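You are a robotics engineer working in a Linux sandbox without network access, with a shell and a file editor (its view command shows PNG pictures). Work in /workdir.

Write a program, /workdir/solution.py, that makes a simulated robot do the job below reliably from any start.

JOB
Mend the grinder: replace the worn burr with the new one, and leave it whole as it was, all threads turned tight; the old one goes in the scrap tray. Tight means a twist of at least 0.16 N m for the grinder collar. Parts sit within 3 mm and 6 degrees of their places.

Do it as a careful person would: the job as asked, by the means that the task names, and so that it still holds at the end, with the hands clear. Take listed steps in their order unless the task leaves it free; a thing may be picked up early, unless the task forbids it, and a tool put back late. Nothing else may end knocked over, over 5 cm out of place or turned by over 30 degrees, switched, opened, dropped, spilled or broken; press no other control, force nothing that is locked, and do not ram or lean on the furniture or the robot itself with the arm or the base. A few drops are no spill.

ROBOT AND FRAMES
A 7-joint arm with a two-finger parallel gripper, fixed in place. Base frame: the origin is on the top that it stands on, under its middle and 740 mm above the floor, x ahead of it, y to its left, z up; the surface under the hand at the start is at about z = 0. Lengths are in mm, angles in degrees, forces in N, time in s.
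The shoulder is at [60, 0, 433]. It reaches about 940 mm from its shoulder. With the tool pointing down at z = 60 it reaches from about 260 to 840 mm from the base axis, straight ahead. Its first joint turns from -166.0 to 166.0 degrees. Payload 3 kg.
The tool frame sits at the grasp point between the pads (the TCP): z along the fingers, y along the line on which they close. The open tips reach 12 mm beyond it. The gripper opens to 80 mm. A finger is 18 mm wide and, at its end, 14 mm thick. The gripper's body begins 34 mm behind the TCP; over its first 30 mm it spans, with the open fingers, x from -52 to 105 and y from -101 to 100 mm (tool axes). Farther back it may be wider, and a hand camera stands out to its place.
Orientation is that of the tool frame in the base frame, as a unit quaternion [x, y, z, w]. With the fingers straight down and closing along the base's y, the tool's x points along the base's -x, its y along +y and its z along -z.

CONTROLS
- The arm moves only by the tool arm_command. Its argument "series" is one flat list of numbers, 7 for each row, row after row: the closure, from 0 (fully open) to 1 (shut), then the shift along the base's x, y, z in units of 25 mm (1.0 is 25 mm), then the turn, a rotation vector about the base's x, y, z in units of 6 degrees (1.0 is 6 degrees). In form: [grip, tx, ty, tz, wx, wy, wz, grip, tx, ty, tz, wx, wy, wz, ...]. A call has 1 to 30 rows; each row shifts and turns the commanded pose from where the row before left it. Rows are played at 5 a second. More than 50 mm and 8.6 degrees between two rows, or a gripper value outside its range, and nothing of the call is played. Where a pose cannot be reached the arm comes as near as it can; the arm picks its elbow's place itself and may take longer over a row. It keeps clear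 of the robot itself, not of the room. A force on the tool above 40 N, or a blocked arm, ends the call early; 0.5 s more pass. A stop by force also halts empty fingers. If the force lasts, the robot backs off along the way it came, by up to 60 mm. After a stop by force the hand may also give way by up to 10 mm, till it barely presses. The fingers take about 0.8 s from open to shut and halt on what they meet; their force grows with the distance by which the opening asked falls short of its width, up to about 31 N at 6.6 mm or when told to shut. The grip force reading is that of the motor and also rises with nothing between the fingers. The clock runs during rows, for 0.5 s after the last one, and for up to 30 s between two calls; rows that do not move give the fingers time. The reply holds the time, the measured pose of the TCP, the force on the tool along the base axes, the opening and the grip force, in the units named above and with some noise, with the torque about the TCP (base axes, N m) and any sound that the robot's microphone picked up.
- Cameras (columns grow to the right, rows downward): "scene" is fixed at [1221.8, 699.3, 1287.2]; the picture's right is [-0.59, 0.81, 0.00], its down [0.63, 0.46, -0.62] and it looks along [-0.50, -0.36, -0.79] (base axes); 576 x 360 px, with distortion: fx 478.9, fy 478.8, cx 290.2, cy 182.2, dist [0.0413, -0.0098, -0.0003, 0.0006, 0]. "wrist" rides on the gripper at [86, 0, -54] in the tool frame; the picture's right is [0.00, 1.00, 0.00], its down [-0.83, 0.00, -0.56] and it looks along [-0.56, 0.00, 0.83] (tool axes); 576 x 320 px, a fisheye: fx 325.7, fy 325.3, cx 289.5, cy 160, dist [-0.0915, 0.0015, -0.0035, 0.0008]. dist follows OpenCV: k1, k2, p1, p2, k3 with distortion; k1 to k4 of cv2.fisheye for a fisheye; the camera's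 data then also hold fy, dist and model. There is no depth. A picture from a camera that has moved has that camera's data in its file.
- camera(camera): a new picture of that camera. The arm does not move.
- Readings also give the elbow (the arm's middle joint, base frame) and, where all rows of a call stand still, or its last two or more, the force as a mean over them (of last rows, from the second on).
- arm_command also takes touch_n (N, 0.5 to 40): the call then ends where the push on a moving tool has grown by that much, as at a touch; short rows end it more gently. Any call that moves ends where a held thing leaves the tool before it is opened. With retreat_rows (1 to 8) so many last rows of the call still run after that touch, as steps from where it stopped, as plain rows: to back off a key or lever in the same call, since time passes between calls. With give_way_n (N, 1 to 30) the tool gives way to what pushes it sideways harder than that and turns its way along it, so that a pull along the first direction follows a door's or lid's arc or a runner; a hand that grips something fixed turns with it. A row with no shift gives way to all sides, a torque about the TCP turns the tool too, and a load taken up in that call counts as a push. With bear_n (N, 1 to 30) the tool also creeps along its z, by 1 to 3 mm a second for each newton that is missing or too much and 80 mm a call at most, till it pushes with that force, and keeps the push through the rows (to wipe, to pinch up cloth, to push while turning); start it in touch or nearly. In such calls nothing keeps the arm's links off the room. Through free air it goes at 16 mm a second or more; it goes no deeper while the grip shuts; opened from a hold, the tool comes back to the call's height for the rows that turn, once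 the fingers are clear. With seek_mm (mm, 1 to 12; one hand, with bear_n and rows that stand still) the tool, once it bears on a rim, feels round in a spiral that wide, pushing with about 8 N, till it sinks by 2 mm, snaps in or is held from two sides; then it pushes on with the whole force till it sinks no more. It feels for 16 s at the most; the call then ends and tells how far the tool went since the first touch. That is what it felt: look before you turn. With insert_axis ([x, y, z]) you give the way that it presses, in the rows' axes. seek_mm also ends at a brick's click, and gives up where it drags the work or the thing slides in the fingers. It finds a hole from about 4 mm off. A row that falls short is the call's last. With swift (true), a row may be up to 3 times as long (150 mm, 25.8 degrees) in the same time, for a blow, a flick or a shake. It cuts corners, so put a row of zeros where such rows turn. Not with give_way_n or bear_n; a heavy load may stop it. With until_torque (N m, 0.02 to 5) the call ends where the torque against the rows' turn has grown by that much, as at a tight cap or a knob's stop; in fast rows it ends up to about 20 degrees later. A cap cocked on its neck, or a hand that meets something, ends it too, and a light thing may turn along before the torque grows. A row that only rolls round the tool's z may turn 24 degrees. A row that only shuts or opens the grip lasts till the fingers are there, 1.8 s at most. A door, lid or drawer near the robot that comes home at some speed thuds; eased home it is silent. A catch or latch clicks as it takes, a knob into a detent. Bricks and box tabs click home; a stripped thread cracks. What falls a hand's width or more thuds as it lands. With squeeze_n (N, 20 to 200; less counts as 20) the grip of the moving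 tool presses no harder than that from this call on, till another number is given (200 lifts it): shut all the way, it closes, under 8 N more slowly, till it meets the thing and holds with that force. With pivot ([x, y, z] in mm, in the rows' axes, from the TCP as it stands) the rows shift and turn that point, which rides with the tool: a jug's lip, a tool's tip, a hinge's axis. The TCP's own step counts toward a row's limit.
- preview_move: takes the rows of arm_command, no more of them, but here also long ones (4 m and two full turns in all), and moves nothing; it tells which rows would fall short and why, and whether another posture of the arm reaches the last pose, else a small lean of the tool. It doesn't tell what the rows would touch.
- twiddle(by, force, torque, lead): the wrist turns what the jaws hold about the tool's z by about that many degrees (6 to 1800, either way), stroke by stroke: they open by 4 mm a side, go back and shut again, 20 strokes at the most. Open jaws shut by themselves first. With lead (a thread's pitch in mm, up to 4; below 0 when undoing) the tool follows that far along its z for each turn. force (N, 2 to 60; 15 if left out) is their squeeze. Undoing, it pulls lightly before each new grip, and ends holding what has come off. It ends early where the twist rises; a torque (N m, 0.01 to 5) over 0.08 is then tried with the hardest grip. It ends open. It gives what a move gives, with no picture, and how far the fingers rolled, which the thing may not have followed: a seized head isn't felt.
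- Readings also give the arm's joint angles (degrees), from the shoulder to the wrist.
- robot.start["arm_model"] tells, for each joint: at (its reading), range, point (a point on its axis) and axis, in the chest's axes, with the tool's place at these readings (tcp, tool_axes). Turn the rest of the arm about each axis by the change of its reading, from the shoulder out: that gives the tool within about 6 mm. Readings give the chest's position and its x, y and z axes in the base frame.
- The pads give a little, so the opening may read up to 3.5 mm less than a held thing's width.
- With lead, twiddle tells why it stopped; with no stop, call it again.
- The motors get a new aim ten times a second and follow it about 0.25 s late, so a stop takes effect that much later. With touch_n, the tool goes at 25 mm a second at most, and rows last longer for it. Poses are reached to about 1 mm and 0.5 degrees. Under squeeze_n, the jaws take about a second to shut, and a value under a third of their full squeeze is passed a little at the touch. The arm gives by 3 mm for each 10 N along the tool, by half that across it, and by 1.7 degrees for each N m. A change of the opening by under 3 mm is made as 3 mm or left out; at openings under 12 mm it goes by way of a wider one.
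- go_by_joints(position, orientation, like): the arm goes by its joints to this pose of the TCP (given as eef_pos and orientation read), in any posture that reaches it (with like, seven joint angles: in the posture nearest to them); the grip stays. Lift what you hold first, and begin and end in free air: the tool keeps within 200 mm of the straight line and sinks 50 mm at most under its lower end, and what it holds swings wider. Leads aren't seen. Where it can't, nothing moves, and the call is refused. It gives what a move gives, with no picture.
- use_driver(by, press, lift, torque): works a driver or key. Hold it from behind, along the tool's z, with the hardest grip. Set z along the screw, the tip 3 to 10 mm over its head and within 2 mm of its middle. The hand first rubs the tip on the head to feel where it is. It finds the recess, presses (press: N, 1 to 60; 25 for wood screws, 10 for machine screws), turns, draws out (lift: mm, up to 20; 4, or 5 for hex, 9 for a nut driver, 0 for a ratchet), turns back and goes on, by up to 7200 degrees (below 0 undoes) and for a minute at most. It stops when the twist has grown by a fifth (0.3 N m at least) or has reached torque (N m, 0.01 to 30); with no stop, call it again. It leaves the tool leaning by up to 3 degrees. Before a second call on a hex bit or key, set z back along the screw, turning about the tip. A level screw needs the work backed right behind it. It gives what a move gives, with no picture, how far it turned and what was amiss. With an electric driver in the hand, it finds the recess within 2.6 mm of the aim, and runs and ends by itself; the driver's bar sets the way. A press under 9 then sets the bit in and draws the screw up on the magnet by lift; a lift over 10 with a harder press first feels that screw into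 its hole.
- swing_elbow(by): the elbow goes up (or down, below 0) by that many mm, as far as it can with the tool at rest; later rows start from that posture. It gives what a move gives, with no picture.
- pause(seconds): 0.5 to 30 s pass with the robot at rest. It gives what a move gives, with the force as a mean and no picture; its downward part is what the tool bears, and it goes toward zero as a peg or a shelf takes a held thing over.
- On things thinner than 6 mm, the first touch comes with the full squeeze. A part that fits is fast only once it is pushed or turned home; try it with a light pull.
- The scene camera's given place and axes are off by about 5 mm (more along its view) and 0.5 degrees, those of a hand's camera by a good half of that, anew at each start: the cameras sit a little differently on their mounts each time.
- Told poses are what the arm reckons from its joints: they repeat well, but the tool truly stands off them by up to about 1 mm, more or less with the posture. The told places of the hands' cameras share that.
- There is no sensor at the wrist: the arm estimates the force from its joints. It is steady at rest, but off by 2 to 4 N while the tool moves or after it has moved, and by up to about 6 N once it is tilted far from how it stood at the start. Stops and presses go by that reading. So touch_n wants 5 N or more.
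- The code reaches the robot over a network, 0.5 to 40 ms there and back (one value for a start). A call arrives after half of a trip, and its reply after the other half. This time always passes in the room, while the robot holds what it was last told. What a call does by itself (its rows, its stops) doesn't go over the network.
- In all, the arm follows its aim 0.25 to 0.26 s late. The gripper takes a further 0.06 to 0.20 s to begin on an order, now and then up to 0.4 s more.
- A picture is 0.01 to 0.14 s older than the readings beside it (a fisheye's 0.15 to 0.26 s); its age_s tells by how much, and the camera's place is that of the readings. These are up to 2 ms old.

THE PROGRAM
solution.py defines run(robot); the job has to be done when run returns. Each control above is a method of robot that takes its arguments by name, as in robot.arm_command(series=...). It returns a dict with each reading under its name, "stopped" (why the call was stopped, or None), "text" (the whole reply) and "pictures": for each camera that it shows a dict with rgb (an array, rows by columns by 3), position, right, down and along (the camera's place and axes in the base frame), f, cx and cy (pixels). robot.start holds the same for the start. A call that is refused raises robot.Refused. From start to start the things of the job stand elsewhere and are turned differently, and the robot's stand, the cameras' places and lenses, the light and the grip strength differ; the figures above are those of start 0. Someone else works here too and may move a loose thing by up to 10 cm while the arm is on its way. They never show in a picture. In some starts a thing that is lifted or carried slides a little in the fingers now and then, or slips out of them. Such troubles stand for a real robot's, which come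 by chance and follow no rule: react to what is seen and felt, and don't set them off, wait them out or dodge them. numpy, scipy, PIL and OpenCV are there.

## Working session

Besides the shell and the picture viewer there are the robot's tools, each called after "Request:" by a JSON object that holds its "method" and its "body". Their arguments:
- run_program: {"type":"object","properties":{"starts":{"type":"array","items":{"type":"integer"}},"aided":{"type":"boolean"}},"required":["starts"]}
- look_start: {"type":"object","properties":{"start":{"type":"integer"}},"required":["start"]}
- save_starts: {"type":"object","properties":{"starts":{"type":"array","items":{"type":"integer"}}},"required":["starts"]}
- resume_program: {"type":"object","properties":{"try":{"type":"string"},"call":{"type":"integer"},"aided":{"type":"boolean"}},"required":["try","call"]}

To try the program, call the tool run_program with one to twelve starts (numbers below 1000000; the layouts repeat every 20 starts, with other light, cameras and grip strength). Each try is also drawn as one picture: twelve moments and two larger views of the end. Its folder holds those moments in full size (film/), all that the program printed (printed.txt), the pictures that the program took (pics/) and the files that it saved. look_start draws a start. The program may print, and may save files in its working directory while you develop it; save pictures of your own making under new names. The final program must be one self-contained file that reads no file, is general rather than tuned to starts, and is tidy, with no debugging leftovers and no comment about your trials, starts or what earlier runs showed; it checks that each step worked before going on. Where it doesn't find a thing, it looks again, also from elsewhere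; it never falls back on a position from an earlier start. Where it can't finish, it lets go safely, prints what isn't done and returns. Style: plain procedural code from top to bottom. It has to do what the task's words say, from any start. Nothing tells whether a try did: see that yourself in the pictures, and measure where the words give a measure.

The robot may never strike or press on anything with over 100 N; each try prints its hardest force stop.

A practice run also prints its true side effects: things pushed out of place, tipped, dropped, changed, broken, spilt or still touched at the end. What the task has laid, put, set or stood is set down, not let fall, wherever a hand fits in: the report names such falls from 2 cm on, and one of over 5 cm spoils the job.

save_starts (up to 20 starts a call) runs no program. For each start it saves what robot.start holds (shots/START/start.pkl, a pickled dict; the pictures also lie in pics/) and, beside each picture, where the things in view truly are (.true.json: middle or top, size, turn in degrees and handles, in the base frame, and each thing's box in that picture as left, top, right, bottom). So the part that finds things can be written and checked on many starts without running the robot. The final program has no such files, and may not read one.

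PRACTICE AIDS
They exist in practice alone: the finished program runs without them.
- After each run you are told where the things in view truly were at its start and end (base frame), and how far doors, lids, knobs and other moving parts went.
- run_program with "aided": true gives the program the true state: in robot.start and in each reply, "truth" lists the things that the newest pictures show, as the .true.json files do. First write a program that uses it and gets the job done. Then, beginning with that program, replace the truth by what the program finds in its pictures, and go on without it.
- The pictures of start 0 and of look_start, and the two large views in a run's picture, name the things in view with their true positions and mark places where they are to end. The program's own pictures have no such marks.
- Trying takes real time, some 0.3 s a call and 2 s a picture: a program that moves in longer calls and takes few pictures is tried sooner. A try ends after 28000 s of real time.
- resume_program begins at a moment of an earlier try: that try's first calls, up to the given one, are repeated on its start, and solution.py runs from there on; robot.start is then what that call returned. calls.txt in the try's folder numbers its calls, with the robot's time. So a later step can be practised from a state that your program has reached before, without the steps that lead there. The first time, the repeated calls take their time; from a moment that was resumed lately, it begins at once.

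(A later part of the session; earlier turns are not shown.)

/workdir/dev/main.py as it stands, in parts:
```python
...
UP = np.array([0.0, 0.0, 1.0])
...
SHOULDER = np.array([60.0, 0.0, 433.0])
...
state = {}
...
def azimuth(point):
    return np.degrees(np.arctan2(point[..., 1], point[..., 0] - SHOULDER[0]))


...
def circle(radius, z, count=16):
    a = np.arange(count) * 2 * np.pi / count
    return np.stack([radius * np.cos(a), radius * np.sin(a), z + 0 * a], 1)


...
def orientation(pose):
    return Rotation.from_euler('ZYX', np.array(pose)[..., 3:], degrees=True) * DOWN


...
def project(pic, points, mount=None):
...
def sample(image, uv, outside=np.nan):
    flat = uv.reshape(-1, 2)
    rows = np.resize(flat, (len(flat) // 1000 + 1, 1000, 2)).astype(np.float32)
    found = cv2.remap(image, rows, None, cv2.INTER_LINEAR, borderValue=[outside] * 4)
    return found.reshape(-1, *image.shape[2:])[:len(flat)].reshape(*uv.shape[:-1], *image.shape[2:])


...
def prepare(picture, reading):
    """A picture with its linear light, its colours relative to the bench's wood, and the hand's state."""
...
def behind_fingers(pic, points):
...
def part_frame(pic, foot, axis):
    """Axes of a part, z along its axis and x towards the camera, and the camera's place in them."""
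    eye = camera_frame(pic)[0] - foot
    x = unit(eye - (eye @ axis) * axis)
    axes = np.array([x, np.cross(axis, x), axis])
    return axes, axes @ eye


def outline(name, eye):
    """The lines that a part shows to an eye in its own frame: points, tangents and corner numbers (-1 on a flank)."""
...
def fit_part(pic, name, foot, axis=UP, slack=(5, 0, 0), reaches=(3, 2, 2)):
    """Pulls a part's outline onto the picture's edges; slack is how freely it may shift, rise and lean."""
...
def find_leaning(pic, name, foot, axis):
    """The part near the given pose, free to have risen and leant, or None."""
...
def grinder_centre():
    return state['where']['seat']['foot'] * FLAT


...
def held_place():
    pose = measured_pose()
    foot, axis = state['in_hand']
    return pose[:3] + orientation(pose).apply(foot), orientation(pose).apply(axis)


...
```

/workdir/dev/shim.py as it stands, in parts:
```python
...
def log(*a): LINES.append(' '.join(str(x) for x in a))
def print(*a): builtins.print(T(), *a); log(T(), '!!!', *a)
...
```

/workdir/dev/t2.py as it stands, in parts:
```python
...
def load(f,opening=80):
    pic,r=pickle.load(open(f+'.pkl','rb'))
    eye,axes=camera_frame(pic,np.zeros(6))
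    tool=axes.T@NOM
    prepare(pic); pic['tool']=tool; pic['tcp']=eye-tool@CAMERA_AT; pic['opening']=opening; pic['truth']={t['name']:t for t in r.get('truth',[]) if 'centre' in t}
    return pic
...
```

View /workdir/runs/021_start0/film.png

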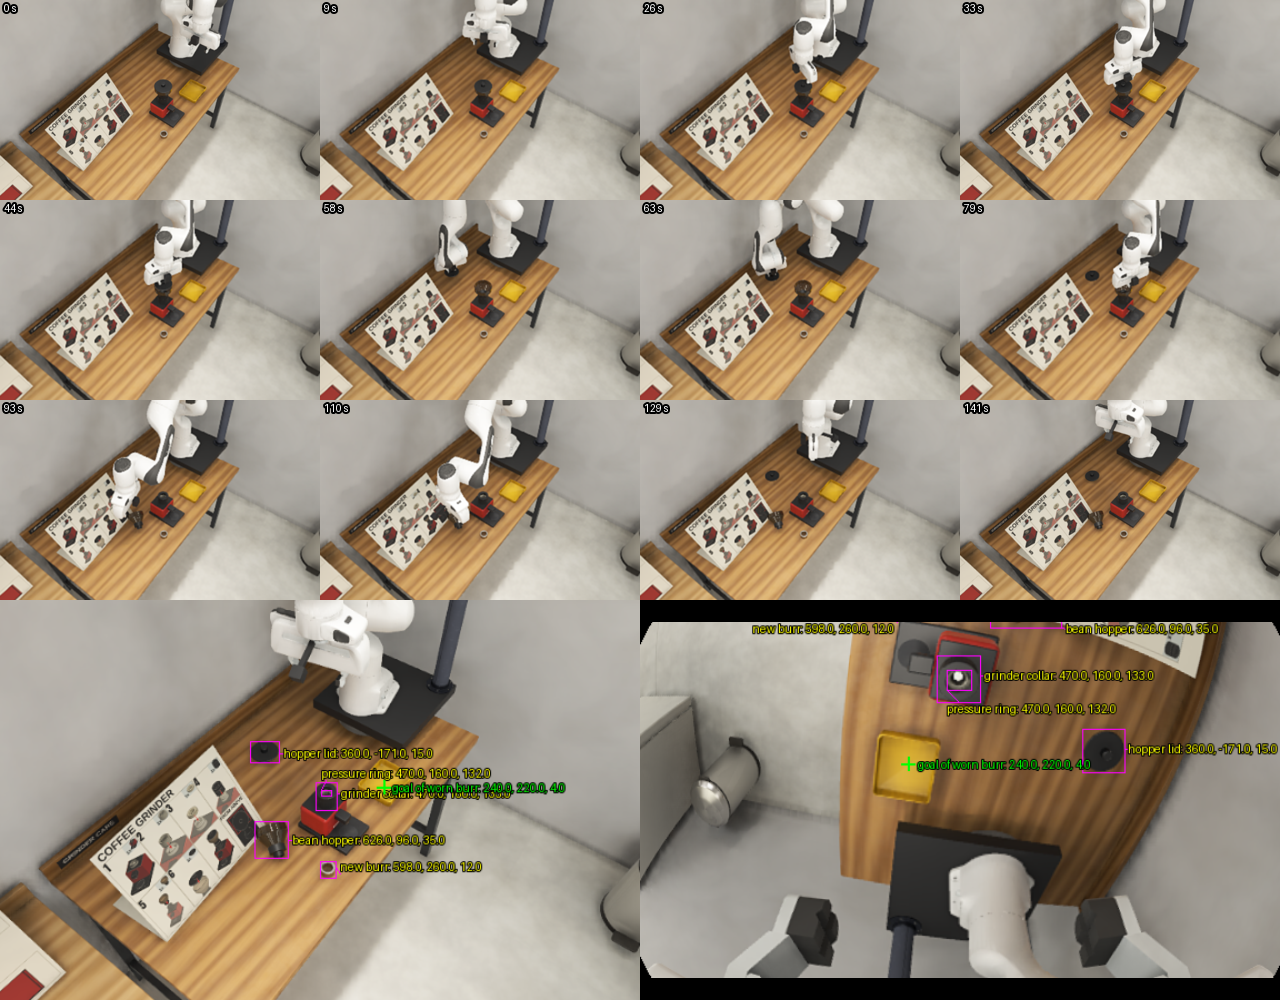

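```bash
cd /workdir && for s in 38 14 15 3; do echo == $s; grep -n -B3 -A4 '!!!' runs/021_start$s/log.txt | cut -c1-250 | grep -v "real \|mended" | head -48; done
```

```text
== 38
13-[58 103s] grip collar [481.1  90.3 148.   57.1   0.    0. ] err [-0.3  0.5 -0.1  0.1  0.   0.2] op 56.9 j [ 14.  18.  -2. 149.   2.  14. -47.]
14-[89 184s]    stop {'step': 1.5, 'touch_n': 8} [  0.    0.  -10.    0.3   0.    0. ]
15-    [98 202s] arm_command [629.9, 180.6, 77.1] op 0.0 F [1.6, 0.3, 0.5] ['stopped in row 15: the held thing left the tool; the commanded pose is now the measured one']
16:[98 205s] !!! the collar slipped out of the fingers; trying again
17-[101 209s] pic 18 see collar [606.1 180.3   0. ] lean [0. 0.] m 0.81 TRUE [605.0, 180.0] z[0.0, 47.0] tilt 0
18-[103 211s] pic 19 see collar [606.2 180.4   0. ] lean [0. 0.] m 0.81 TRUE [605.0, 180.0] z[0.0, 47.0] tilt 0
19-[106 217s] grip collar [606.2 180.4  39.   78.3   0.    0. ] err [-0.  -0.1 -0.2  0.3  0.1 -0.1] op 57.2 j [ 13.  48.   4. 114. -10.  18. -53.]
20-[110 222s] pic 20 held collar [ 0.2 -0.1 38.8] [ 0.1 -0.1] change [ 0.3 -0.2  0. ] at [631.7 179.1  38.2] TRUE [631.0, 179.0] z[38.0, 85.0] tilt 0
--
33-[149 286s] pic 28 see worn burr [713.1  31.8   4. ] lean [0. 0.] m 0.87 TRUE [712.0, 31.0] z[4.0, 28.0] tilt 0
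34-[152 289s] pic 30 see seat [480.7  89.7 105. ] lean [0. 0.] m 0.85 
35-[155 294s] pic 31 see new burr [287.5 137.4   0. ] lean [0. 0.] m 0.69 TRUE [287.0, 137.0] z[0.0, 24.0] tilt 0
36:[160 301s] !!! the fingers did not close on the new burr; trying again
37-[163 308s] pic 32 see seat [480.7  89.8 105. ] lean [0. 0.] m 0.86 
38-[166 312s] pic 33 see new burr [367.   98.6   0. ] lean [0. 0.] m 0.70 TRUE [367.0, 98.0] z[0.0, 24.0] tilt 0
39-    [168 312s] arm_command [321.6, 120.1, 271.3] op 79.6 F [1.2, 0.2, -0.1] ['out of reach, approached as far as the arm can: row 18 (row 18: joint 6, 7 at its end (1 is at the shoulder); short by 5.0 mm and 2.0 degrees)']
40-[170 319s] pic 34 see new burr [366.7  98.9   0. ] lean [0. 0.] m 0.73 TRUE [367.0, 98.0] z[0.0, 24.0] tilt 0
--
75-[274 568s] pic 54 held lid [-0.4 -0.3 38.3] [ 0.3 -0.3] change [-4.6 -3.4 10.1] at [487.9  92.1 252.6] TRUE [485.0, 92.0] z[245.0, 289.0] tilt 8
76-[276 575s]    down False [ 1.  -0.1 -0. ] F [2.0, 1.6, 1.5] yaw 57
77-[280 579s] pic 55 see lid [481.4  90.3 224. ] lean [0. 0.] m 0.83 TRUE [480.0, 90.0] z[224.0, 253.0] tilt 0
== 14
36-[163 309s] pic 33 see ring [631.3 340.3   0. ] lean [0. 0.] m 0.94 TRUE [631.0, 340.0] z[0.0, 16.0] tilt 0
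37-[166 316s] grip ring [631.3 340.3  15.  -44.2   0.    0. ] err [ 0.1 -0.1 -0.1 -0.1 -0.2  0.2] op 45.0 j [ 51.  64. -22.  88.  36.  34.  55.]
38-    [169 318s] arm_command [513.9, 267.3, 128.0] op 0.0 F [1.0, 0.7, -0.2] ['stopped in row 10: the held thing left the tool; the commanded pose is now the measured one']
39:[169 321s] !!! the ring slipped out of the fingers; trying again
40-[172 326s] pic 34 see new burr [420.5 210.9 105. ] lean [0. 0.] m 0.76 TRUE [420.0, 210.0] z[105.0, 129.0] tilt 0
41-[174 330s] pic 35 see ring [537.9 280.4   0. ] lean [0. 0.] m 0.88 TRUE [538.0, 280.0] z[0.0, 16.0] tilt 0
42-[179 345s] pic 36 see ring [538.3 280.6   0. ] lean [0. 0.] m 0.94 TRUE [538.0, 280.0] z[0.0, 16.0] tilt 0
43-[183 351s] grip ring [538.3 280.6  16.3 195.4 -12.    0. ] err [ 0.9 -0.4 -0.6 -0.1  0.2 -0.1] op 43.7 j [   6.   55.   22.  107.  -29.   36. -148.]
--
59-[230 500s] pic 46 see hopper [730.9 241.3   0. ] lean [0. 0.] m 0.86 TRUE [730.0, 240.0] z[0.0, 88.0] tilt 0
60-[233 506s] grip hopper [696.7 270.2  81.   49.8   0.    0. ] err [ 0.2  0.2 -0.1  0.1  0.2 -0.4] op 2.8 j [ 21.  55.   3.  88.  -4.  37. -24.]
61-    [236 509s] arm_command [548.2, 263.4, 183.0] op 0.0 F [-0.9, 0.2, 0.2] ['stopped in row 7: the held thing left the tool; the commanded pose is now the measured one']
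62:[236 511s] !!! the hopper slipped out of the fingers; trying again
63-[239 516s] pic 47 see collar [420.2 210.9 109. ] lean [0. 0.] m 0.79 TRUE [420.0, 210.0] z[109.0, 156.0] tilt 0
64-[241 520s] pic 48 see hopper [629.7 245.5   0. ] lean [0. 0.] m 0.76 TRUE [629.0, 245.0] z[0.0, 88.0] tilt 0
65-[243 523s] pic 49 see hopper [629.7 246.1   0. ] lean [0. 0.] m 0.85 TRUE [629.0, 245.0] z[0.0, 88.0] tilt 0
66-[246 529s] grip hopper [623.2 290.4  81.    8.4   0.    0. ] err [ 0.4  0.5 -0.2 -0.2 -0.2 -0.4] op 3.1 j [ 26.  48.   1. 104.  -2.  29.  21.]
--
74-[271 569s] pic 55 held lid [-0.5  0.1 25. ] [0.1 0.1] change [-0.1  0.1  0. ] at [420.8 211.9 262. ] TRUE [421.0, 211.0] z[261.0, 292.0] tilt 1
75-[273 575s]    down False [ 0.4  0.  -0. ] F [-1.2, -0.4, -0.1] yaw 75
76-[277 579s] pic 56 see lid [421.3 211.1 224. ] lean [0. 0.] m 0.91 TRUE [421.0, 211.0] z[224.0, 253.0] tilt 0
== 15
9-    [44 81s] arm_command [736.4, -32.0, 119.1] op 2.6 F [-1.5, -1.9, -0.7] ['stopped in row 22: the force on the tool passed its limit at 41 N (the readings are from after the stop); the commanded pose is now the measured one']
10-[44 86s]    stop {'rest': 2} [-3.4 -2.6 -0.3  0.4 -0.1  0.1]
11-[46 89s]    stop {'rest': 2, 'touch_n': 12} [-2.5 -3.1 40.3  0.5 -0.2  0.2]
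12:[46 89s] !!! the hand did not get through; trying again
13-[49 93s] pic 15 held hopper [ -0.8 -44.5  81.5] [ 0.2 -0.1] change [-0.6  0.3 -0. ] at [ 594.7 -204.6   40.6] TRUE [595.0, -205.0] z[40.0, 129.0] tilt 0
14-[51 98s]    down False [ 0.3 -0.1  0.2] F [-1.0, 0.9, 2.0] yaw -81
15-[55 103s] pic 16 see hopper [ 593.8 -206.6    0. ] lean [0. 0.] m 0.80 TRUE [593.0, -207.0] z[0.0, 88.0] tilt 0
16-[57 108s] pic 17 see collar [ 404.  -275.6  109. ] lean [0. 0.] m 0.81 TRUE [403.0, -276.0] z[109.0, 156.0] tilt 0
--
32-[142 281s] pic 26 see worn burr [ 527.7 -481.     4. ] lean [0. 0.] m 0.86 TRUE [526.0, -481.0] z[4.0, 28.0] tilt 0
33-[145 284s] pic 28 see seat [ 403.  -275.9  105. ] lean [0. 0.] m 0.89 
34-[162 288s] pic 29 see new burr [ 168.5 -178.1   -6.6] lean [-13.3  10.4] m 0.69 TRUE [160.0, -173.0] z[0.0, 24.0] tilt 0
35:[225 288s] !!! the place of the new burr is out of reach; trying again
36-[228 296s] pic 30 see seat [ 402.9 -275.6  105. ] lean [0. 0.] m 0.87 
37:[291 296s] !!! the place of the new burr is out of reach; trying again
38-[294 300s] pic 31 see seat [ 403.  -275.6  105. ] lean [0. 0.] m 0.88 
39:[357 300s] !!! the place of the new burr is out of reach; trying again
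40-[360 305s] pic 32 see seat [ 402.7 -275.5  105. ] lean [0. 0.] m 0.86 
41:[423 305s] !!! the place of the new burr is out of reach; trying again
42-[426 310s] pic 33 see seat [ 402.7 -275.6  105. ] lean [0. 0.] m 0.89 
43-[471 315s] pic 34 see new burr [ 161.5 -173.1   -2.8] lean [-0.   0.6] m 0.78 TRUE [160.0, -173.0] z[0.0, 24.0] tilt 0
44-[489 322s] grip new burr [ 161.5 -172.8   27.   -14.7   11.8   -0.5] err [ 0.3  0.1  0.6  0.1  0.1 -0.1] op 41.6 j [   2.   47.  -23.  155.  115.   17. -119.]
45-[493 328s] pic 35 held new burr [-7.1 -0.2 29.6] [12.  -0.1] change [-1.  -0.  -0.2] at [ 404.1 -275.6  142.6] TRUE [402.0, -276.0] z[145.0, 169.0] tilt 1
--
49-[503 343s] pic 37 held new burr [-2.6  0.3 27.9] [ 2.4 -0.8] change [ 2.  -0.  -0.2] at [ 400.9 -276.3  143.9] TRUE [401.0, -276.0] z[141.0, 171.0] tilt 7
50-[505 348s]    down False [ 0.8  0.7 -0.3] F [-0.7, -1.2, 3.2] yaw 6
51-[509 353s] pic 38 see new burr [ 405.7 -274.6  103. ] lean [-1.2 -0.6] m 0.83 TRUE [403.0, -275.0] z[105.0, 129.0] tilt 0
52:[509 353s] !!! the new burr does not sit right; trying again
53-[512 356s] pic 39 see new burr [ 405.5 -274.6  103. ] lean [0. 0.] m 0.78 TRUE [403.0, -275.0] z[105.0, 129.0] tilt 0
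54-[514 358s] pic 40 see new burr [ 405.3 -275.   103. ] lean [0. 0.] m 0.80 TRUE [403.0, -275.0] z[105.0, 129.0] tilt 0
55-[517 361s] pic 41 see ring [ 234.1 -286.     0. ] lean [0. 0.] m 0.94 TRUE [233.0, -286.0] z[0.0, 16.0] tilt 0
56-[521 368s] grip ring [ 234.1 -286.    16.3  -13.7  -12.    -0. ] err [ 0.2  0.3  0.2 -0.1  0.1 -0.2] op 44.6 j [ -15.   46.  -29.  144.  125.   30. -146.]
--
80-[593 556s] pic 56 held lid [ 0.6 -0.3 24.5] [-0.   0.2] change [ 0.4 -0.8  0. ] at [ 404.  -275.4  261.6] TRUE [403.0, -275.0] z[262.0, 291.0] tilt 0
81-[595 561s]    down False [ 0.2 -0.2 -0.2] F [-1.6, -2.1, 1.9] yaw 6
82-[599 566s] pic 57 see lid [ 403.6 -276.2  224. ] lean [0. 0.] m 0.83 TRUE [403.0, -276.0] z[224.0, 253.0] tilt 0
== 3
26-[129 254s] pic 25 held worn burr [-0.1 -0.6 28.3] [-0.1  0.1] change [ 0.3 -0.8  0. ] at [ 15.2 323.1  41.4] TRUE [15.0, 323.0] z[41.0, 66.0] tilt 1
27-[131 259s]    down False [-0.9  0.1  0.2] F [-0.7, -0.3, 6.9] yaw 128
28-[135 264s] pic 26 see worn burr [ 14.1 322.2   4. ] lean [0. 0.] m 0.83 TRUE [14.0, 322.0] z[4.0, 28.0] tilt 0
29:[136 264s] !!! the worn burr is not in the tray; trying again
30-[139 267s] pic 28 see worn burr [ 14.  322.3   4. ] lean [0. 0.] m 0.83 TRUE [14.0, 322.0] z[4.0, 28.0] tilt 0
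31-[142 274s] grip worn burr [ 14.  322.3  32.5 128.    0.    0. ] err [-0.6 -0.3 -0.6  0.  -0.2 -0.4] op 40.3 j [107.  40. -14. 155. -32. -17.  -1.]
32-[146 279s] tray (array([ 10.6, 326.7,   4. ]), 1.0685714244287894)
33-[148 282s] pic 30 held worn burr [-0.1  0.2 27.9] [-0.2 -0.4] change [-0.3  0.6 -0. ] at [  9.8 326.5  42.1] TRUE [10.0, 326.0] z[42.0, 66.0] tilt 0
34-[150 287s]    down False [-0.  -0.1 -0.3] F [1.2, 2.6, -2.4] yaw 129
35-[154 291s] pic 31 see worn burr [ 11.1 326.3   4. ] lean [0. 0.] m 0.79 TRUE [11.0, 326.0] z[4.0, 28.0] tilt 0
36:[155 291s] !!! the worn burr is not in the tray; trying again
37-[158 294s] pic 33 see worn burr [ 11.2 326.2   4. ] lean [0. 0.] m 0.81 TRUE [11.0, 326.0] z[4.0, 28.0] tilt 0
38-[161 300s] grip worn burr [ 11.2 326.2  32.5 128.6   0.    0. ] err [-0.4 -0.5 -0.2  0.1 -0.3  0.1] op 40.3 j [115.  43. -26. 149. -62. -20.  28.]
39-[165 306s] tray (array([ 13. , 323.8,   4. ]), 1.0119461067771356)
40-[167 309s] pic 35 held worn burr [-0.4 -0.4 28.3] [-0.3  0.1] change [-0.4  0.3  0. ] at [ 12.8 324.1  41.5] TRUE [13.0, 324.0] z[42.0, 66.0] tilt 0
41-[169 314s]    down False [ 0. -0.  0.] F [-1.2, 0.2, -0.5] yaw 128
42-[173 319s] pic 36 see worn burr [ 12.9 323.4   4. ] lean [0. 0.] m 0.83 TRUE [13.0, 323.0] z[4.0, 28.0] tilt 0
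43:[174 319s] !!! the worn burr is not in the tray; trying again
44-[177 322s] pic 38 see worn burr [ 13.3 323.7   4. ] lean [0. 0.] m 0.84 TRUE [13.0, 323.0] z[4.0, 28.0] tilt 0
45-[180 328s] grip worn burr [ 13.3 323.7  32.5 128.3   0.    0. ] err [ 0.   0.6 -0.2  0.3  0.1 -0. ] op 40.3 j [  75.   40.    7.  142. -107.    5.   58.]
46-[184 334s] tray (array([ 14.8, 323.2,   4. ]), 0.9878182391551049)
47-[186 337s] pic 40 held worn burr [-0.  -0.1 28.3] [ 0.1 -0. ] change [-0.5 -0.5  0. ] at [ 15.2 325.1  42.1] TRUE [15.0, 325.0] z[42.0, 66.0] tilt 0
--
83-[355 582s] pic 63 held lid [-0.5 -0.6 25. ] [0.1 0.1] change [-0.3 -0.5  0. ] at [219.6 446.2 262.4] TRUE [219.0, 446.0] z[262.0, 292.0] tilt 0
84-[357 587s]    down False [-0.1  0.1 -0.1] F [-0.2, 1.7, 0.0] yaw 115
85-[361 592s] pic 64 see lid [219.4 444.6 224. ] lean [0. 0.] m 0.90 TRUE [219.0, 445.0] z[224.0, 253.0] tilt 0
```

```bash
cd /workdir && python -c "
import pickle,json
s=pickle.load(open('shots/0/start.pkl','rb')); print(s['arm_model'])"
```

```text
{'at': [43.32, -37.36, 1.99, 154.84, 1.35, 62.61, 44.28], 'range': [[-164.0, 164.0], [-99.0, 99.0], [-164.0, 164.0], [6.0, 174.0], [-164.0, 164.0], [-33.0, 179.0], [-209.0, 119.0]], 'point': [[60.0, 0.0, 0.0], [60.0, 0.0, 0.0], [-79.5, -131.6, 251.2], [-33.8, -84.5, 301.2], [236.0, 181.3, 197.1], [236.0, 181.3, 197.1], [298.9, 242.6, 90.0]], 'axis': [[0.0, 0.0, 1.0], [-0.6861, 0.7275, 0.0], [-0.4414, -0.4163, 0.7949], [-0.7058, 0.7081, -0.0211], [0.6351, 0.6193, -0.4617], [-0.6982, 0.7159, -0.0002], [-0.0011, -0.0014, -1.0]], 'slides': [False, False, False, False, False, False, False], 'tcp': [298.7, 242.4, -10.0], 'tool_axes': [[-1.0, -0.0001, 0.0012], [-0.0001, 1.0, -0.0014], [-0.0011, -0.0014, -1.0]]}
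```

```bash
cd /workdir/dev && cat > off.py <<'EOF'
import pickle,sys,glob,time
from main import *
import main
np.set_printoptions(precision=1, suppress=True, linewidth=200)
def load(run):
    P,S=pickle.load(open(glob.glob(f'../runs/{run}/log.pkl')[0],'rb')); state.update(S); return P
def at(P,i):
    p,r,x=P[i]; state.update(reply=r,held=x['held'],in_hand=x['in_hand'],where={k:dict(v) for k,v in x['where'].items()}); return prepare(p,r),x
def draw(pic,name,foot,axis=UP,px=400,pad=15):
    axes,eye=part_frame(pic,foot,axis); P,T,tag=outline(name,eye); W=P@axes+foot; uv=project(pic,W); hid=behind_fingers(pic,W)
    c=(uv.min(0)+uv.max(0))/2; h=(uv.max(0)-uv.min(0)).max()/2+pad; scale=px/2/h
    M=np.array([[-scale,0,px/2+c[0]*scale],[0,-scale,px/2+c[1]*scale]])
    im=cv2.warpAffine((255*(pic['rgb'][:,:,::-1]/255.)**0.7).astype(np.uint8),M,(px,px),flags=cv2.INTER_CUBIC)
    for p,hh in zip(uv@M[:,:2].T+M[:,2],hid): cv2.circle(im,(int(p[0]*8),int(p[1]*8)),8,(0,0,255) if hh else (0,255,0),-1,cv2.LINE_AA,3)
    return im
def sheet(ims,cols,f='/workdir/pics/m1.png'):
    ims=list(ims)
    while len(ims)%cols: ims.append(ims[0]*0)
    cv2.imwrite(f,np.vstack([np.hstack(ims[i:i+cols]) for i in range(0,len(ims),cols)]))
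def mapimg(h=None,marks=()):
    h=state['heights'] if h is None else h
    im=cv2.applyColorMap(np.uint8(np.clip(h/300*255,0,255)),cv2.COLORMAP_JET); im[(h==0)]=(200,200,200); im[(state['inland']==0)&(h==0)]=(90,90,90)
    im=cv2.resize(im,None,fx=3,fy=3,interpolation=cv2.INTER_NEAREST); o=state['grid'][0,0]
    px=lambda p:(int((p[0]-o[0])*.3+1),int((p[1]-o[1])*.3+1))
    for r in (300,720): cv2.circle(im,px(SHOULDER),int(r*.3),(0,0,0),1)
    for p,r,c in marks: cv2.circle(im,px(p),int(r*.3),c,1)
    return im[::-1].copy()
EOF
python - <<'EOF'
from off import *
ims=[]
for r in ['021_start0','021_start10','021_start14','021_start15','021_start3','021_start38']:
    P=load(r); at(P,11); G=grinder_centre()
    ims.append(mapimg(marks=[(G,47,(255,0,255)),(state['tray'],70,(0,255,255)),(state['where']['new burr']['foot'],21,(0,0,255)),(G,490,(255,255,255))]))
sheet(ims,3)
EOF
```

```text
(no output)
```

View /workdir/pics/m1.png

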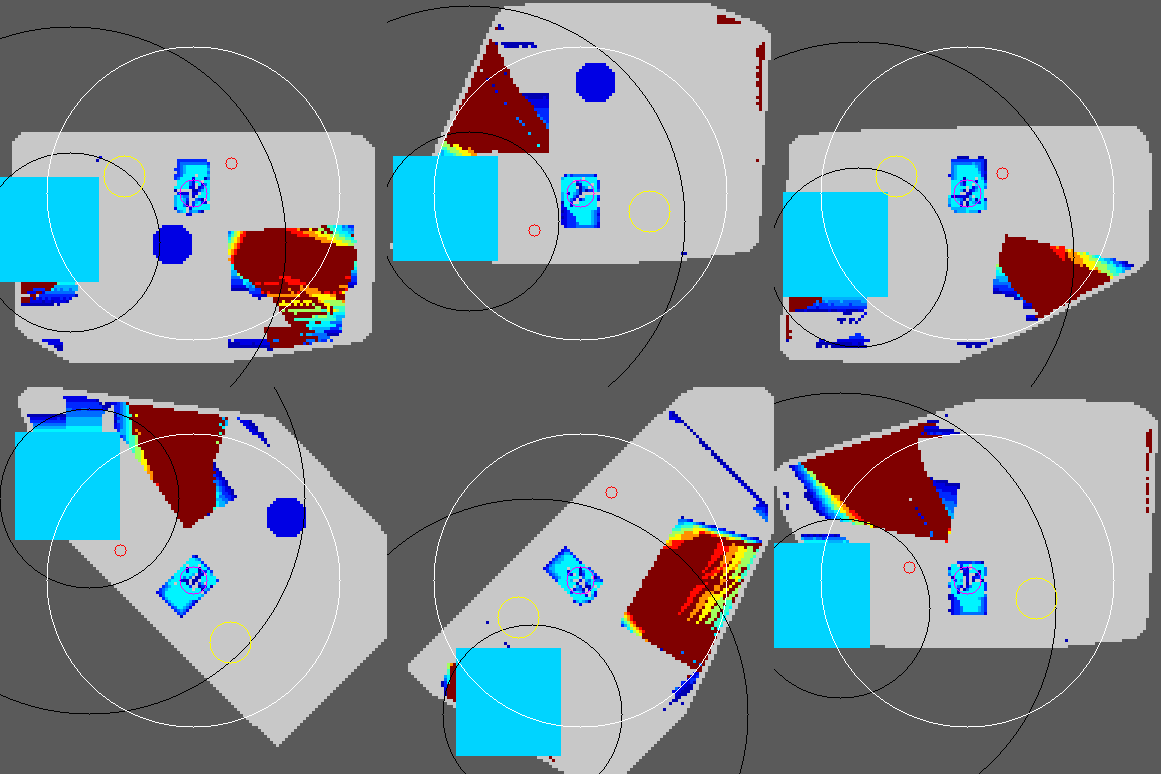

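```bash
cd /workdir/dev && sed -n 70,76p ../runs/021_start38/log.txt | cut -c1-200; python - <<'EOF'
from off import *
ims=[]
P=load('021_start15')
for i,n,f in [(29,'new burr',[160.3,-173,0]),(34,'new burr',[160.3,-173,0]),(38,'new burr',[403.3,-275.5,105]),(39,'new burr',[403.3,-275.5,105]),(23,'worn burr',[403.3,-275.8,105])]:
    pic,x=at(P,i); f=np.array(f,float)
    a=fit_part(pic,n,f); b=find_leaning(pic,n,a['foot'],UP); print(i,a,b)
    ims.append(draw(pic,n,a['foot'],px=320))
for i in (35,37):
    pic,x=at(P,i); foot,axis=held_place(); print(x['truth'].get('new burr'))
    ims.append(draw(pic,'new burr',foot,axis,px=320))
P=load('021_start38')
for i in (53,54):
    pic,x=at(P,i); foot,axis=held_place(); print(x['truth'].get('hopper lid'), foot)
    ims.append(draw(pic,'lid',foot,axis,px=320,pad=40))
P=load('021_start3')
pic,x=at(P,27); ims.append(draw(pic,'worn burr',np.array([14,322.2,4]),px=320,pad=60))
print(np.median(sample(pic['tint'],project(pic,np.array([14,322.2,4])+circle(30,0,40))),0)*10)
sheet(ims,4)
EOF
```

```text
[258 542s] pic 51 see hopper [480.7  90.5 143. ] lean [0. 0.] m 0.83 TRUE [479.0, 90.0] z[143.0, 231.0] tilt 0
[261 546s] pic 52 see lid [733.  259.4   0. ] lean [0. 0.] m 0.85 TRUE [732.0, 259.0] z[0.0, 29.0] tilt 0
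[265 552s] grip lid [733.  259.4  25.   51.2   0.    0. ] err [ 0.1  0.3  0.5 -0.3 -0.2 -0.2] op 20.9 j [ 12.  69.  12.  72. -17.  41. -21.]
[269 560s] pic 53 held lid [ 4.2  3.1 28.2] [-2.1 -7. ] change [3.8 3.1 2.7] at [476.3  89.  259.1] TRUE [481.0, 90.0] z[249.0, 278.0] tilt 0
[271 565s]    down False [ 1.   0.1 15. ] F [1.6, 1.5, 0.5] yaw 57
[274 568s] pic 54 held lid [-0.4 -0.3 38.3] [ 0.3 -0.3] change [-4.6 -3.4 10.1] at [487.9  92.1 252.6] TRUE [485.0, 92.0] z[245.0, 289.0] tilt 8
[276 575s]    down False [ 1.  -0.1 -0. ] F [2.0, 1.6, 1.5] yaw 57
29 {'foot': array([ 160.9, -173.3,    0. ]), 'axis': array([0., 0., 1.]), 'match': np.float64(0.5844630235317175)} {'foot': array([ 168.4, -178. ,   -6.2]), 'axis': array([-0.2,  0.2,  1. ]), 'match': np.float64(0.6952155876482262)}
34 {'foot': array([ 160.4, -172.7,    0. ]), 'axis': array([0., 0., 1.]), 'match': np.float64(0.6879081833881926)} {'foot': array([ 161.3, -173. ,   -2.3]), 'axis': array([0., 0., 1.]), 'match': np.float64(0.7768881440064646)}
38 {'foot': array([ 403.9, -274.9,  105. ]), 'axis': array([0., 0., 1.]), 'match': np.float64(0.7510804648990052)} {'foot': array([ 405.7, -274.6,  102.9]), 'axis': array([-0., -0.,  1.]), 'match': np.float64(0.8260133955657539)}
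39 {'foot': array([ 404.1, -274.7,  105. ]), 'axis': array([0., 0., 1.]), 'match': np.float64(0.7789980988240771)} {'foot': array([ 405.5, -274.6,  103.5]), 'axis': array([-0., -0.,  1.]), 'match': np.float64(0.8170038012435659)}
23 {'foot': array([ 403.6, -276. ,  105. ]), 'axis': array([0., 0., 1.]), 'match': np.float64(0.8162241844706366)} {'foot': array([ 404.4, -276. ,  104. ]), 'axis': array([-0., -0.,  1.]), 'match': np.float64(0.8357465078311103)}
{'name': 'new burr', 'centre': [402.0, -276.0, 157.0], 'size': [42.0, 42.0, 24.0], 'yaw': 63.0, 'tilt': 1, 'foot_top_z': [145.0, 169.0]}
{'name': 'new burr', 'centre': [401.0, -276.0, 156.0], 'size': [42.0, 42.0, 24.0], 'yaw': 62.0, 'tilt': 7, 'foot_top_z': [141.0, 171.0]}
{'name': 'hopper lid', 'centre': [481.0, 90.0, 263.0], 'size': [94.0, 94.0, 29.0], 'yaw': 0.0, 'tilt': 0, 'foot_top_z': [249.0, 278.0]} [481.   90.5 261.8]
{'name': 'hopper lid', 'centre': [485.0, 92.0, 267.0], 'size': [94.0, 94.0, 29.0], 'yaw': 1.0, 'tilt': 8, 'foot_top_z': [245.0, 289.0]} [481.3  90.4 262. ]
[-0.2  6.6 -8.1]
```

View /workdir/pics/m1.png

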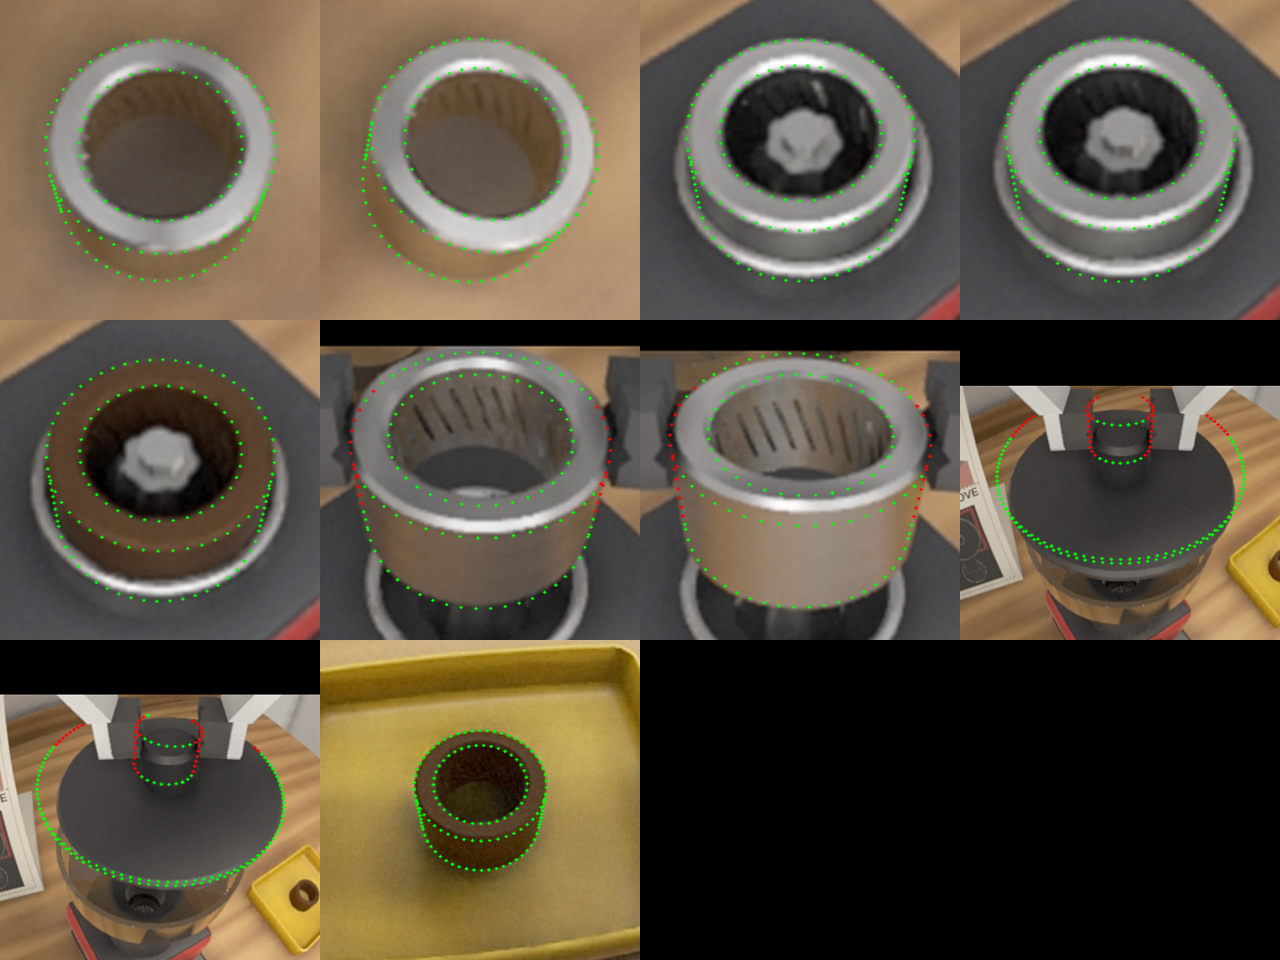

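```bash
cd /workdir/dev && python - <<'EOF'
from off import *
for r in ['021_start3','021_start15','021_start14']:
    P=load(r); out=[]
    for p,_,x in P:
        if p['model']!='fisheye': continue
        light=cv2.GaussianBlur((p['rgb'].astype(np.float32)/255)**2.2,(0,0),1.0); red,green,blue=np.moveaxis(np.log(light+0.002),-1,0)
        c=np.stack([red-green,green-blue,green],-1); w=((c>[0.35,0.5,-4])&(c<[1.2,1.8,0])).all(-1)
        out.append([*np.median(c[w],0),w.mean()])
    out=np.array(out); np.set_printoptions(precision=2)
    print(r); print(np.percentile(out,[0,10,50,90,100],axis=0).T); print(out[:5].T)
EOF
cat > arm.py <<'EOF'
def arm_chain(joints):
    """For rows of joint angles: points on the joints' axes and the TCP; the joints' axes and the tool's."""
    model = state['arm']
    points = np.tile(np.vstack([model['point'], model['tcp']]) + SHOULDER * UP, (len(joints), 1, 1))
    axes = np.tile(np.vstack([model['axis'], model['tool_axes']]), (len(joints), 1, 1))
    for i in range(7):
        turn = Rotation.from_rotvec(axes[:, i] * (model['at'][i] - joints[:, i, None]), degrees=True).as_matrix()
        points[:, i + 1:] = points[:, i, None] + (points[:, i + 1:] - points[:, i, None]) @ turn
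        axes[:, i + 1:] = axes[:, i + 1:] @ turn
    return points, axes


def solve_joints(poses, joints):
    """Joint angles for the poses, found from the given ones, and whether they get there well within their ranges."""
    low, high = np.transpose(state['arm']['range']) + [[4], [-4]]
    wanted, home = orientation(poses), joints
    for pull in np.geomspace(3e-2, 1e-5, 14):
        points, axes = arm_chain(joints)
        turn = wanted * Rotation.from_matrix(axes[:, 7:])
        miss = np.hstack([(poses[:, :3] - points[:, 7]) / 5, turn.as_rotvec(degrees=True)])
        slopes = np.concatenate([np.cross(axes[:, :7], points[:, 7:] - points[:, :7]) * np.pi / 900, axes[:, :7]], 2)
        beyond = joints - np.clip(joints, low, high)
        stiffness = pull * POSTURE_WEIGHTS + (beyond != 0)
        normal = slopes @ slopes.transpose(0, 2, 1) + (stiffness + pull)[..., None] * np.eye(7)
        step = np.linalg.solve(normal, slopes @ miss[..., None] - (pull * POSTURE_WEIGHTS * (joints - home) + beyond)[..., None])[..., 0]
        joints = joints + step / np.maximum(np.abs(step).max(1, keepdims=True) / 30, 1)
    return joints, (np.abs(miss).max(1) < 0.5) & (np.abs(beyond).max(1) < 1)


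def postures(poses):
    """Joint angles for the poses, with the elbow up and the forearm untwisted where that reaches; and which reach."""
    joints, reached = np.zeros((len(poses), 7)), np.zeros(len(poses), bool)
    for twist in (0, 110, -110):
        rest = np.flatnonzero(~reached)
        if len(rest):
            bearing = azimuth(poses[rest])[:, None]
            guess = [0, 35, 0, 125, twist, 20, -twist] + bearing * [1, 0, 0, 0, 0, 0, 1] - poses[rest, 3:4] * np.eye(7)[6]
            found, good = solve_joints(poses[rest], guess)
            reached[rest] = good
            joints[rest] = np.where(good[:, None] | (twist == 0), found, joints[rest])
    return joints, reached
EOF
python - <<'EOF'
from off import *
POSTURE_WEIGHTS=np.array([0,0,1,0,1,0,0.])
exec(open('arm.py').read())
state['arm']=pickle.load(open('../shots/0/start.pkl','rb'))['arm_model']
P=load('021_start15')
for i in (3,20,29,35,41):
    r=P[i][1]; pts,ax=arm_chain(np.array([r['joint angles']])); print(pts[0,7]-r['eef_pos'], (Rotation.from_matrix(ax[0,7:].T)*Rotation.from_quat(r['orientation']).inv()).as_rotvec(degrees=True), pts[0,3]-r['elbow'])
poses=np.array([[480,90,148,57,0,0],[347,76,28,0,0,0],[279,-32,28,0,0,0],[160,-173,28,-15,0,0],[160,-173,28,-105,0,0],[160,-173,100,-15,0,0],[160,-173,330,-15,0,0],[321,740,28,100,0,0],[321,780,28,100,0,0],[321,740,330,100,0,0],[550,0,45,0,50,0],[550,0,45,90,50,0],[550,0,45,-90,50,0],[550,0,45,180,50,0],[550,0,45,-150,50,0],[400,0,45,0,50,0],[400,0,45,180,50,0],[700,0,45,180,50,0]],float)
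t=time.time(); q,ok=postures(poses); print(time.time()-t)
for p,a,b in zip(poses,q,ok): print(p,a.round(),b)
t=time.time(); q,ok=postures(np.tile(poses,(100,1))); print(time.time()-t)
EOF
```

```text
021_start3
[[ 0.54  0.55  0.59  0.62  0.65]
 [ 0.85  0.88  0.93  1.03  1.06]
 [-2.69 -2.24 -1.82 -1.54 -1.39]
 [ 0.24  0.3   0.42  0.6   0.72]]
[[ 0.63  0.63  0.57  0.61  0.65]
 [ 1.03  1.02  0.9   0.93  1.05]
 [-2.28 -2.26 -1.78 -1.81 -2.69]
 [ 0.38  0.39  0.24  0.25  0.25]]
021_start15
[[ 0.65  0.68  0.71  0.71  0.72]
 [ 0.85  0.89  0.93  0.95  0.97]
 [-2.45 -2.33 -2.16 -1.92 -1.73]
 [ 0.28  0.38  0.49  0.72  0.79]]
[[ 0.66  0.65  0.71  0.72  0.7 ]
 [ 0.85  0.86  0.95  0.95  0.92]
 [-1.85 -1.81 -2.2  -2.32 -2.36]
 [ 0.29  0.29  0.36  0.44  0.28]]
021_start14
[[ 0.53  0.61  0.63  0.71  0.74]
 [ 0.87  0.88  0.9   1.01  1.04]
 [-2.47 -2.07 -1.61 -1.34 -1.12]
 [ 0.25  0.36  0.45  0.68  0.75]]
[[ 0.71  0.71  0.61  0.65  0.74]
 [ 1.01  1.01  0.89  0.9   1.03]
 [-1.91 -2.18 -1.72 -1.58 -2.47]
 [ 0.42  0.42  0.29  0.25  0.3 ]]
[0.3 0.3 0.2] [-0.1  0.   0.1] [-0.2 -0.5  0.5]
[ 0.  -0.6  0.1] [-0.  0. -0.] [ 0.6 -0.4 -0.3]
[-0.  -0.2 -0.1] [-0. -0.  0.] [-0.6  0.2 -0.3]
[ 0.2  0.1 -0. ] [0. 0. 0.] [-0.1  0.  -0.4]
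[ 0.3 -0.6  0.3] [-0.1 -0.1  0.1] [-0.4 -0.5 -0.3]
0.019711971282958984
[480.  90. 148.  57.   0.   0.] [ 12.  17.   0. 149.   0.  13. -45.] True
[347.  76.  28.   0.   0.   0.] [ 15.  40.  -0. 161.   0. -20.  15.] True
[279. -32.  28.   0.   0.   0.] [  35.   41.  -19.  153.  135.   18. -117.] True
[ 160. -173.   28.  -15.    0.    0.] [ -12.   42.  -21.  156.  139.   21. -154.] True
[ 160. -173.   28. -105.    0.    0.] [-12.  42. -21. 156. 139.  21. -64.] True
[ 160. -173.  100.  -15.    0.    0.] [ -22.   22.  -16.  163.  131.    8. -153.] True
[ 160. -173.  330.  -15.    0.    0.] [-114.  -95.   57.  174.   56.  101.  -94.] False
[321. 740.  28. 100.   0.   0.] [ 71.  99.  -4.  12.   4.  69. -30.] False
[321. 780.  28. 100.   0.   0.] [ 72.  93.  -0.  23.   0.  64. -28.] False
[321. 740. 330. 100.   0.   0.] [ 71.  54.   0.  50.   0.  76. -29.] True
[550.   0.  45.   0.  50.   0.] [-0. 59.  0. 88.  0. 83.  0.] True
[550.   0.  45.  90.  50.   0.] [ 59.  62. -42. 122. -14.  32. -49.] True
[550.   0.  45. -90.  50.   0.] [-59.  62.  42. 122.  14.  32.  49.] True
[550.   0.  45. 180.  50.   0.] [  -1.   28.    4.  147.    9.  -36. -190.] False
[ 550.    0.   45. -150.   50.    0.] [ -8.  41.   2. 132. 140.  44.   5.] True
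[400.   0.  45.   0.  50.   0.] [ -0.  44.   0. 124.   0.  62.   0.] True
[400.   0.  45. 180.  50.   0.] [   1.   16.    1.  166.    9.  -40. -189.] False
[700.   0.  45. 180.  50.   0.] [   2.   51.   -0.  117.    4.  -32. -183.] False
0.4326820373535156
```

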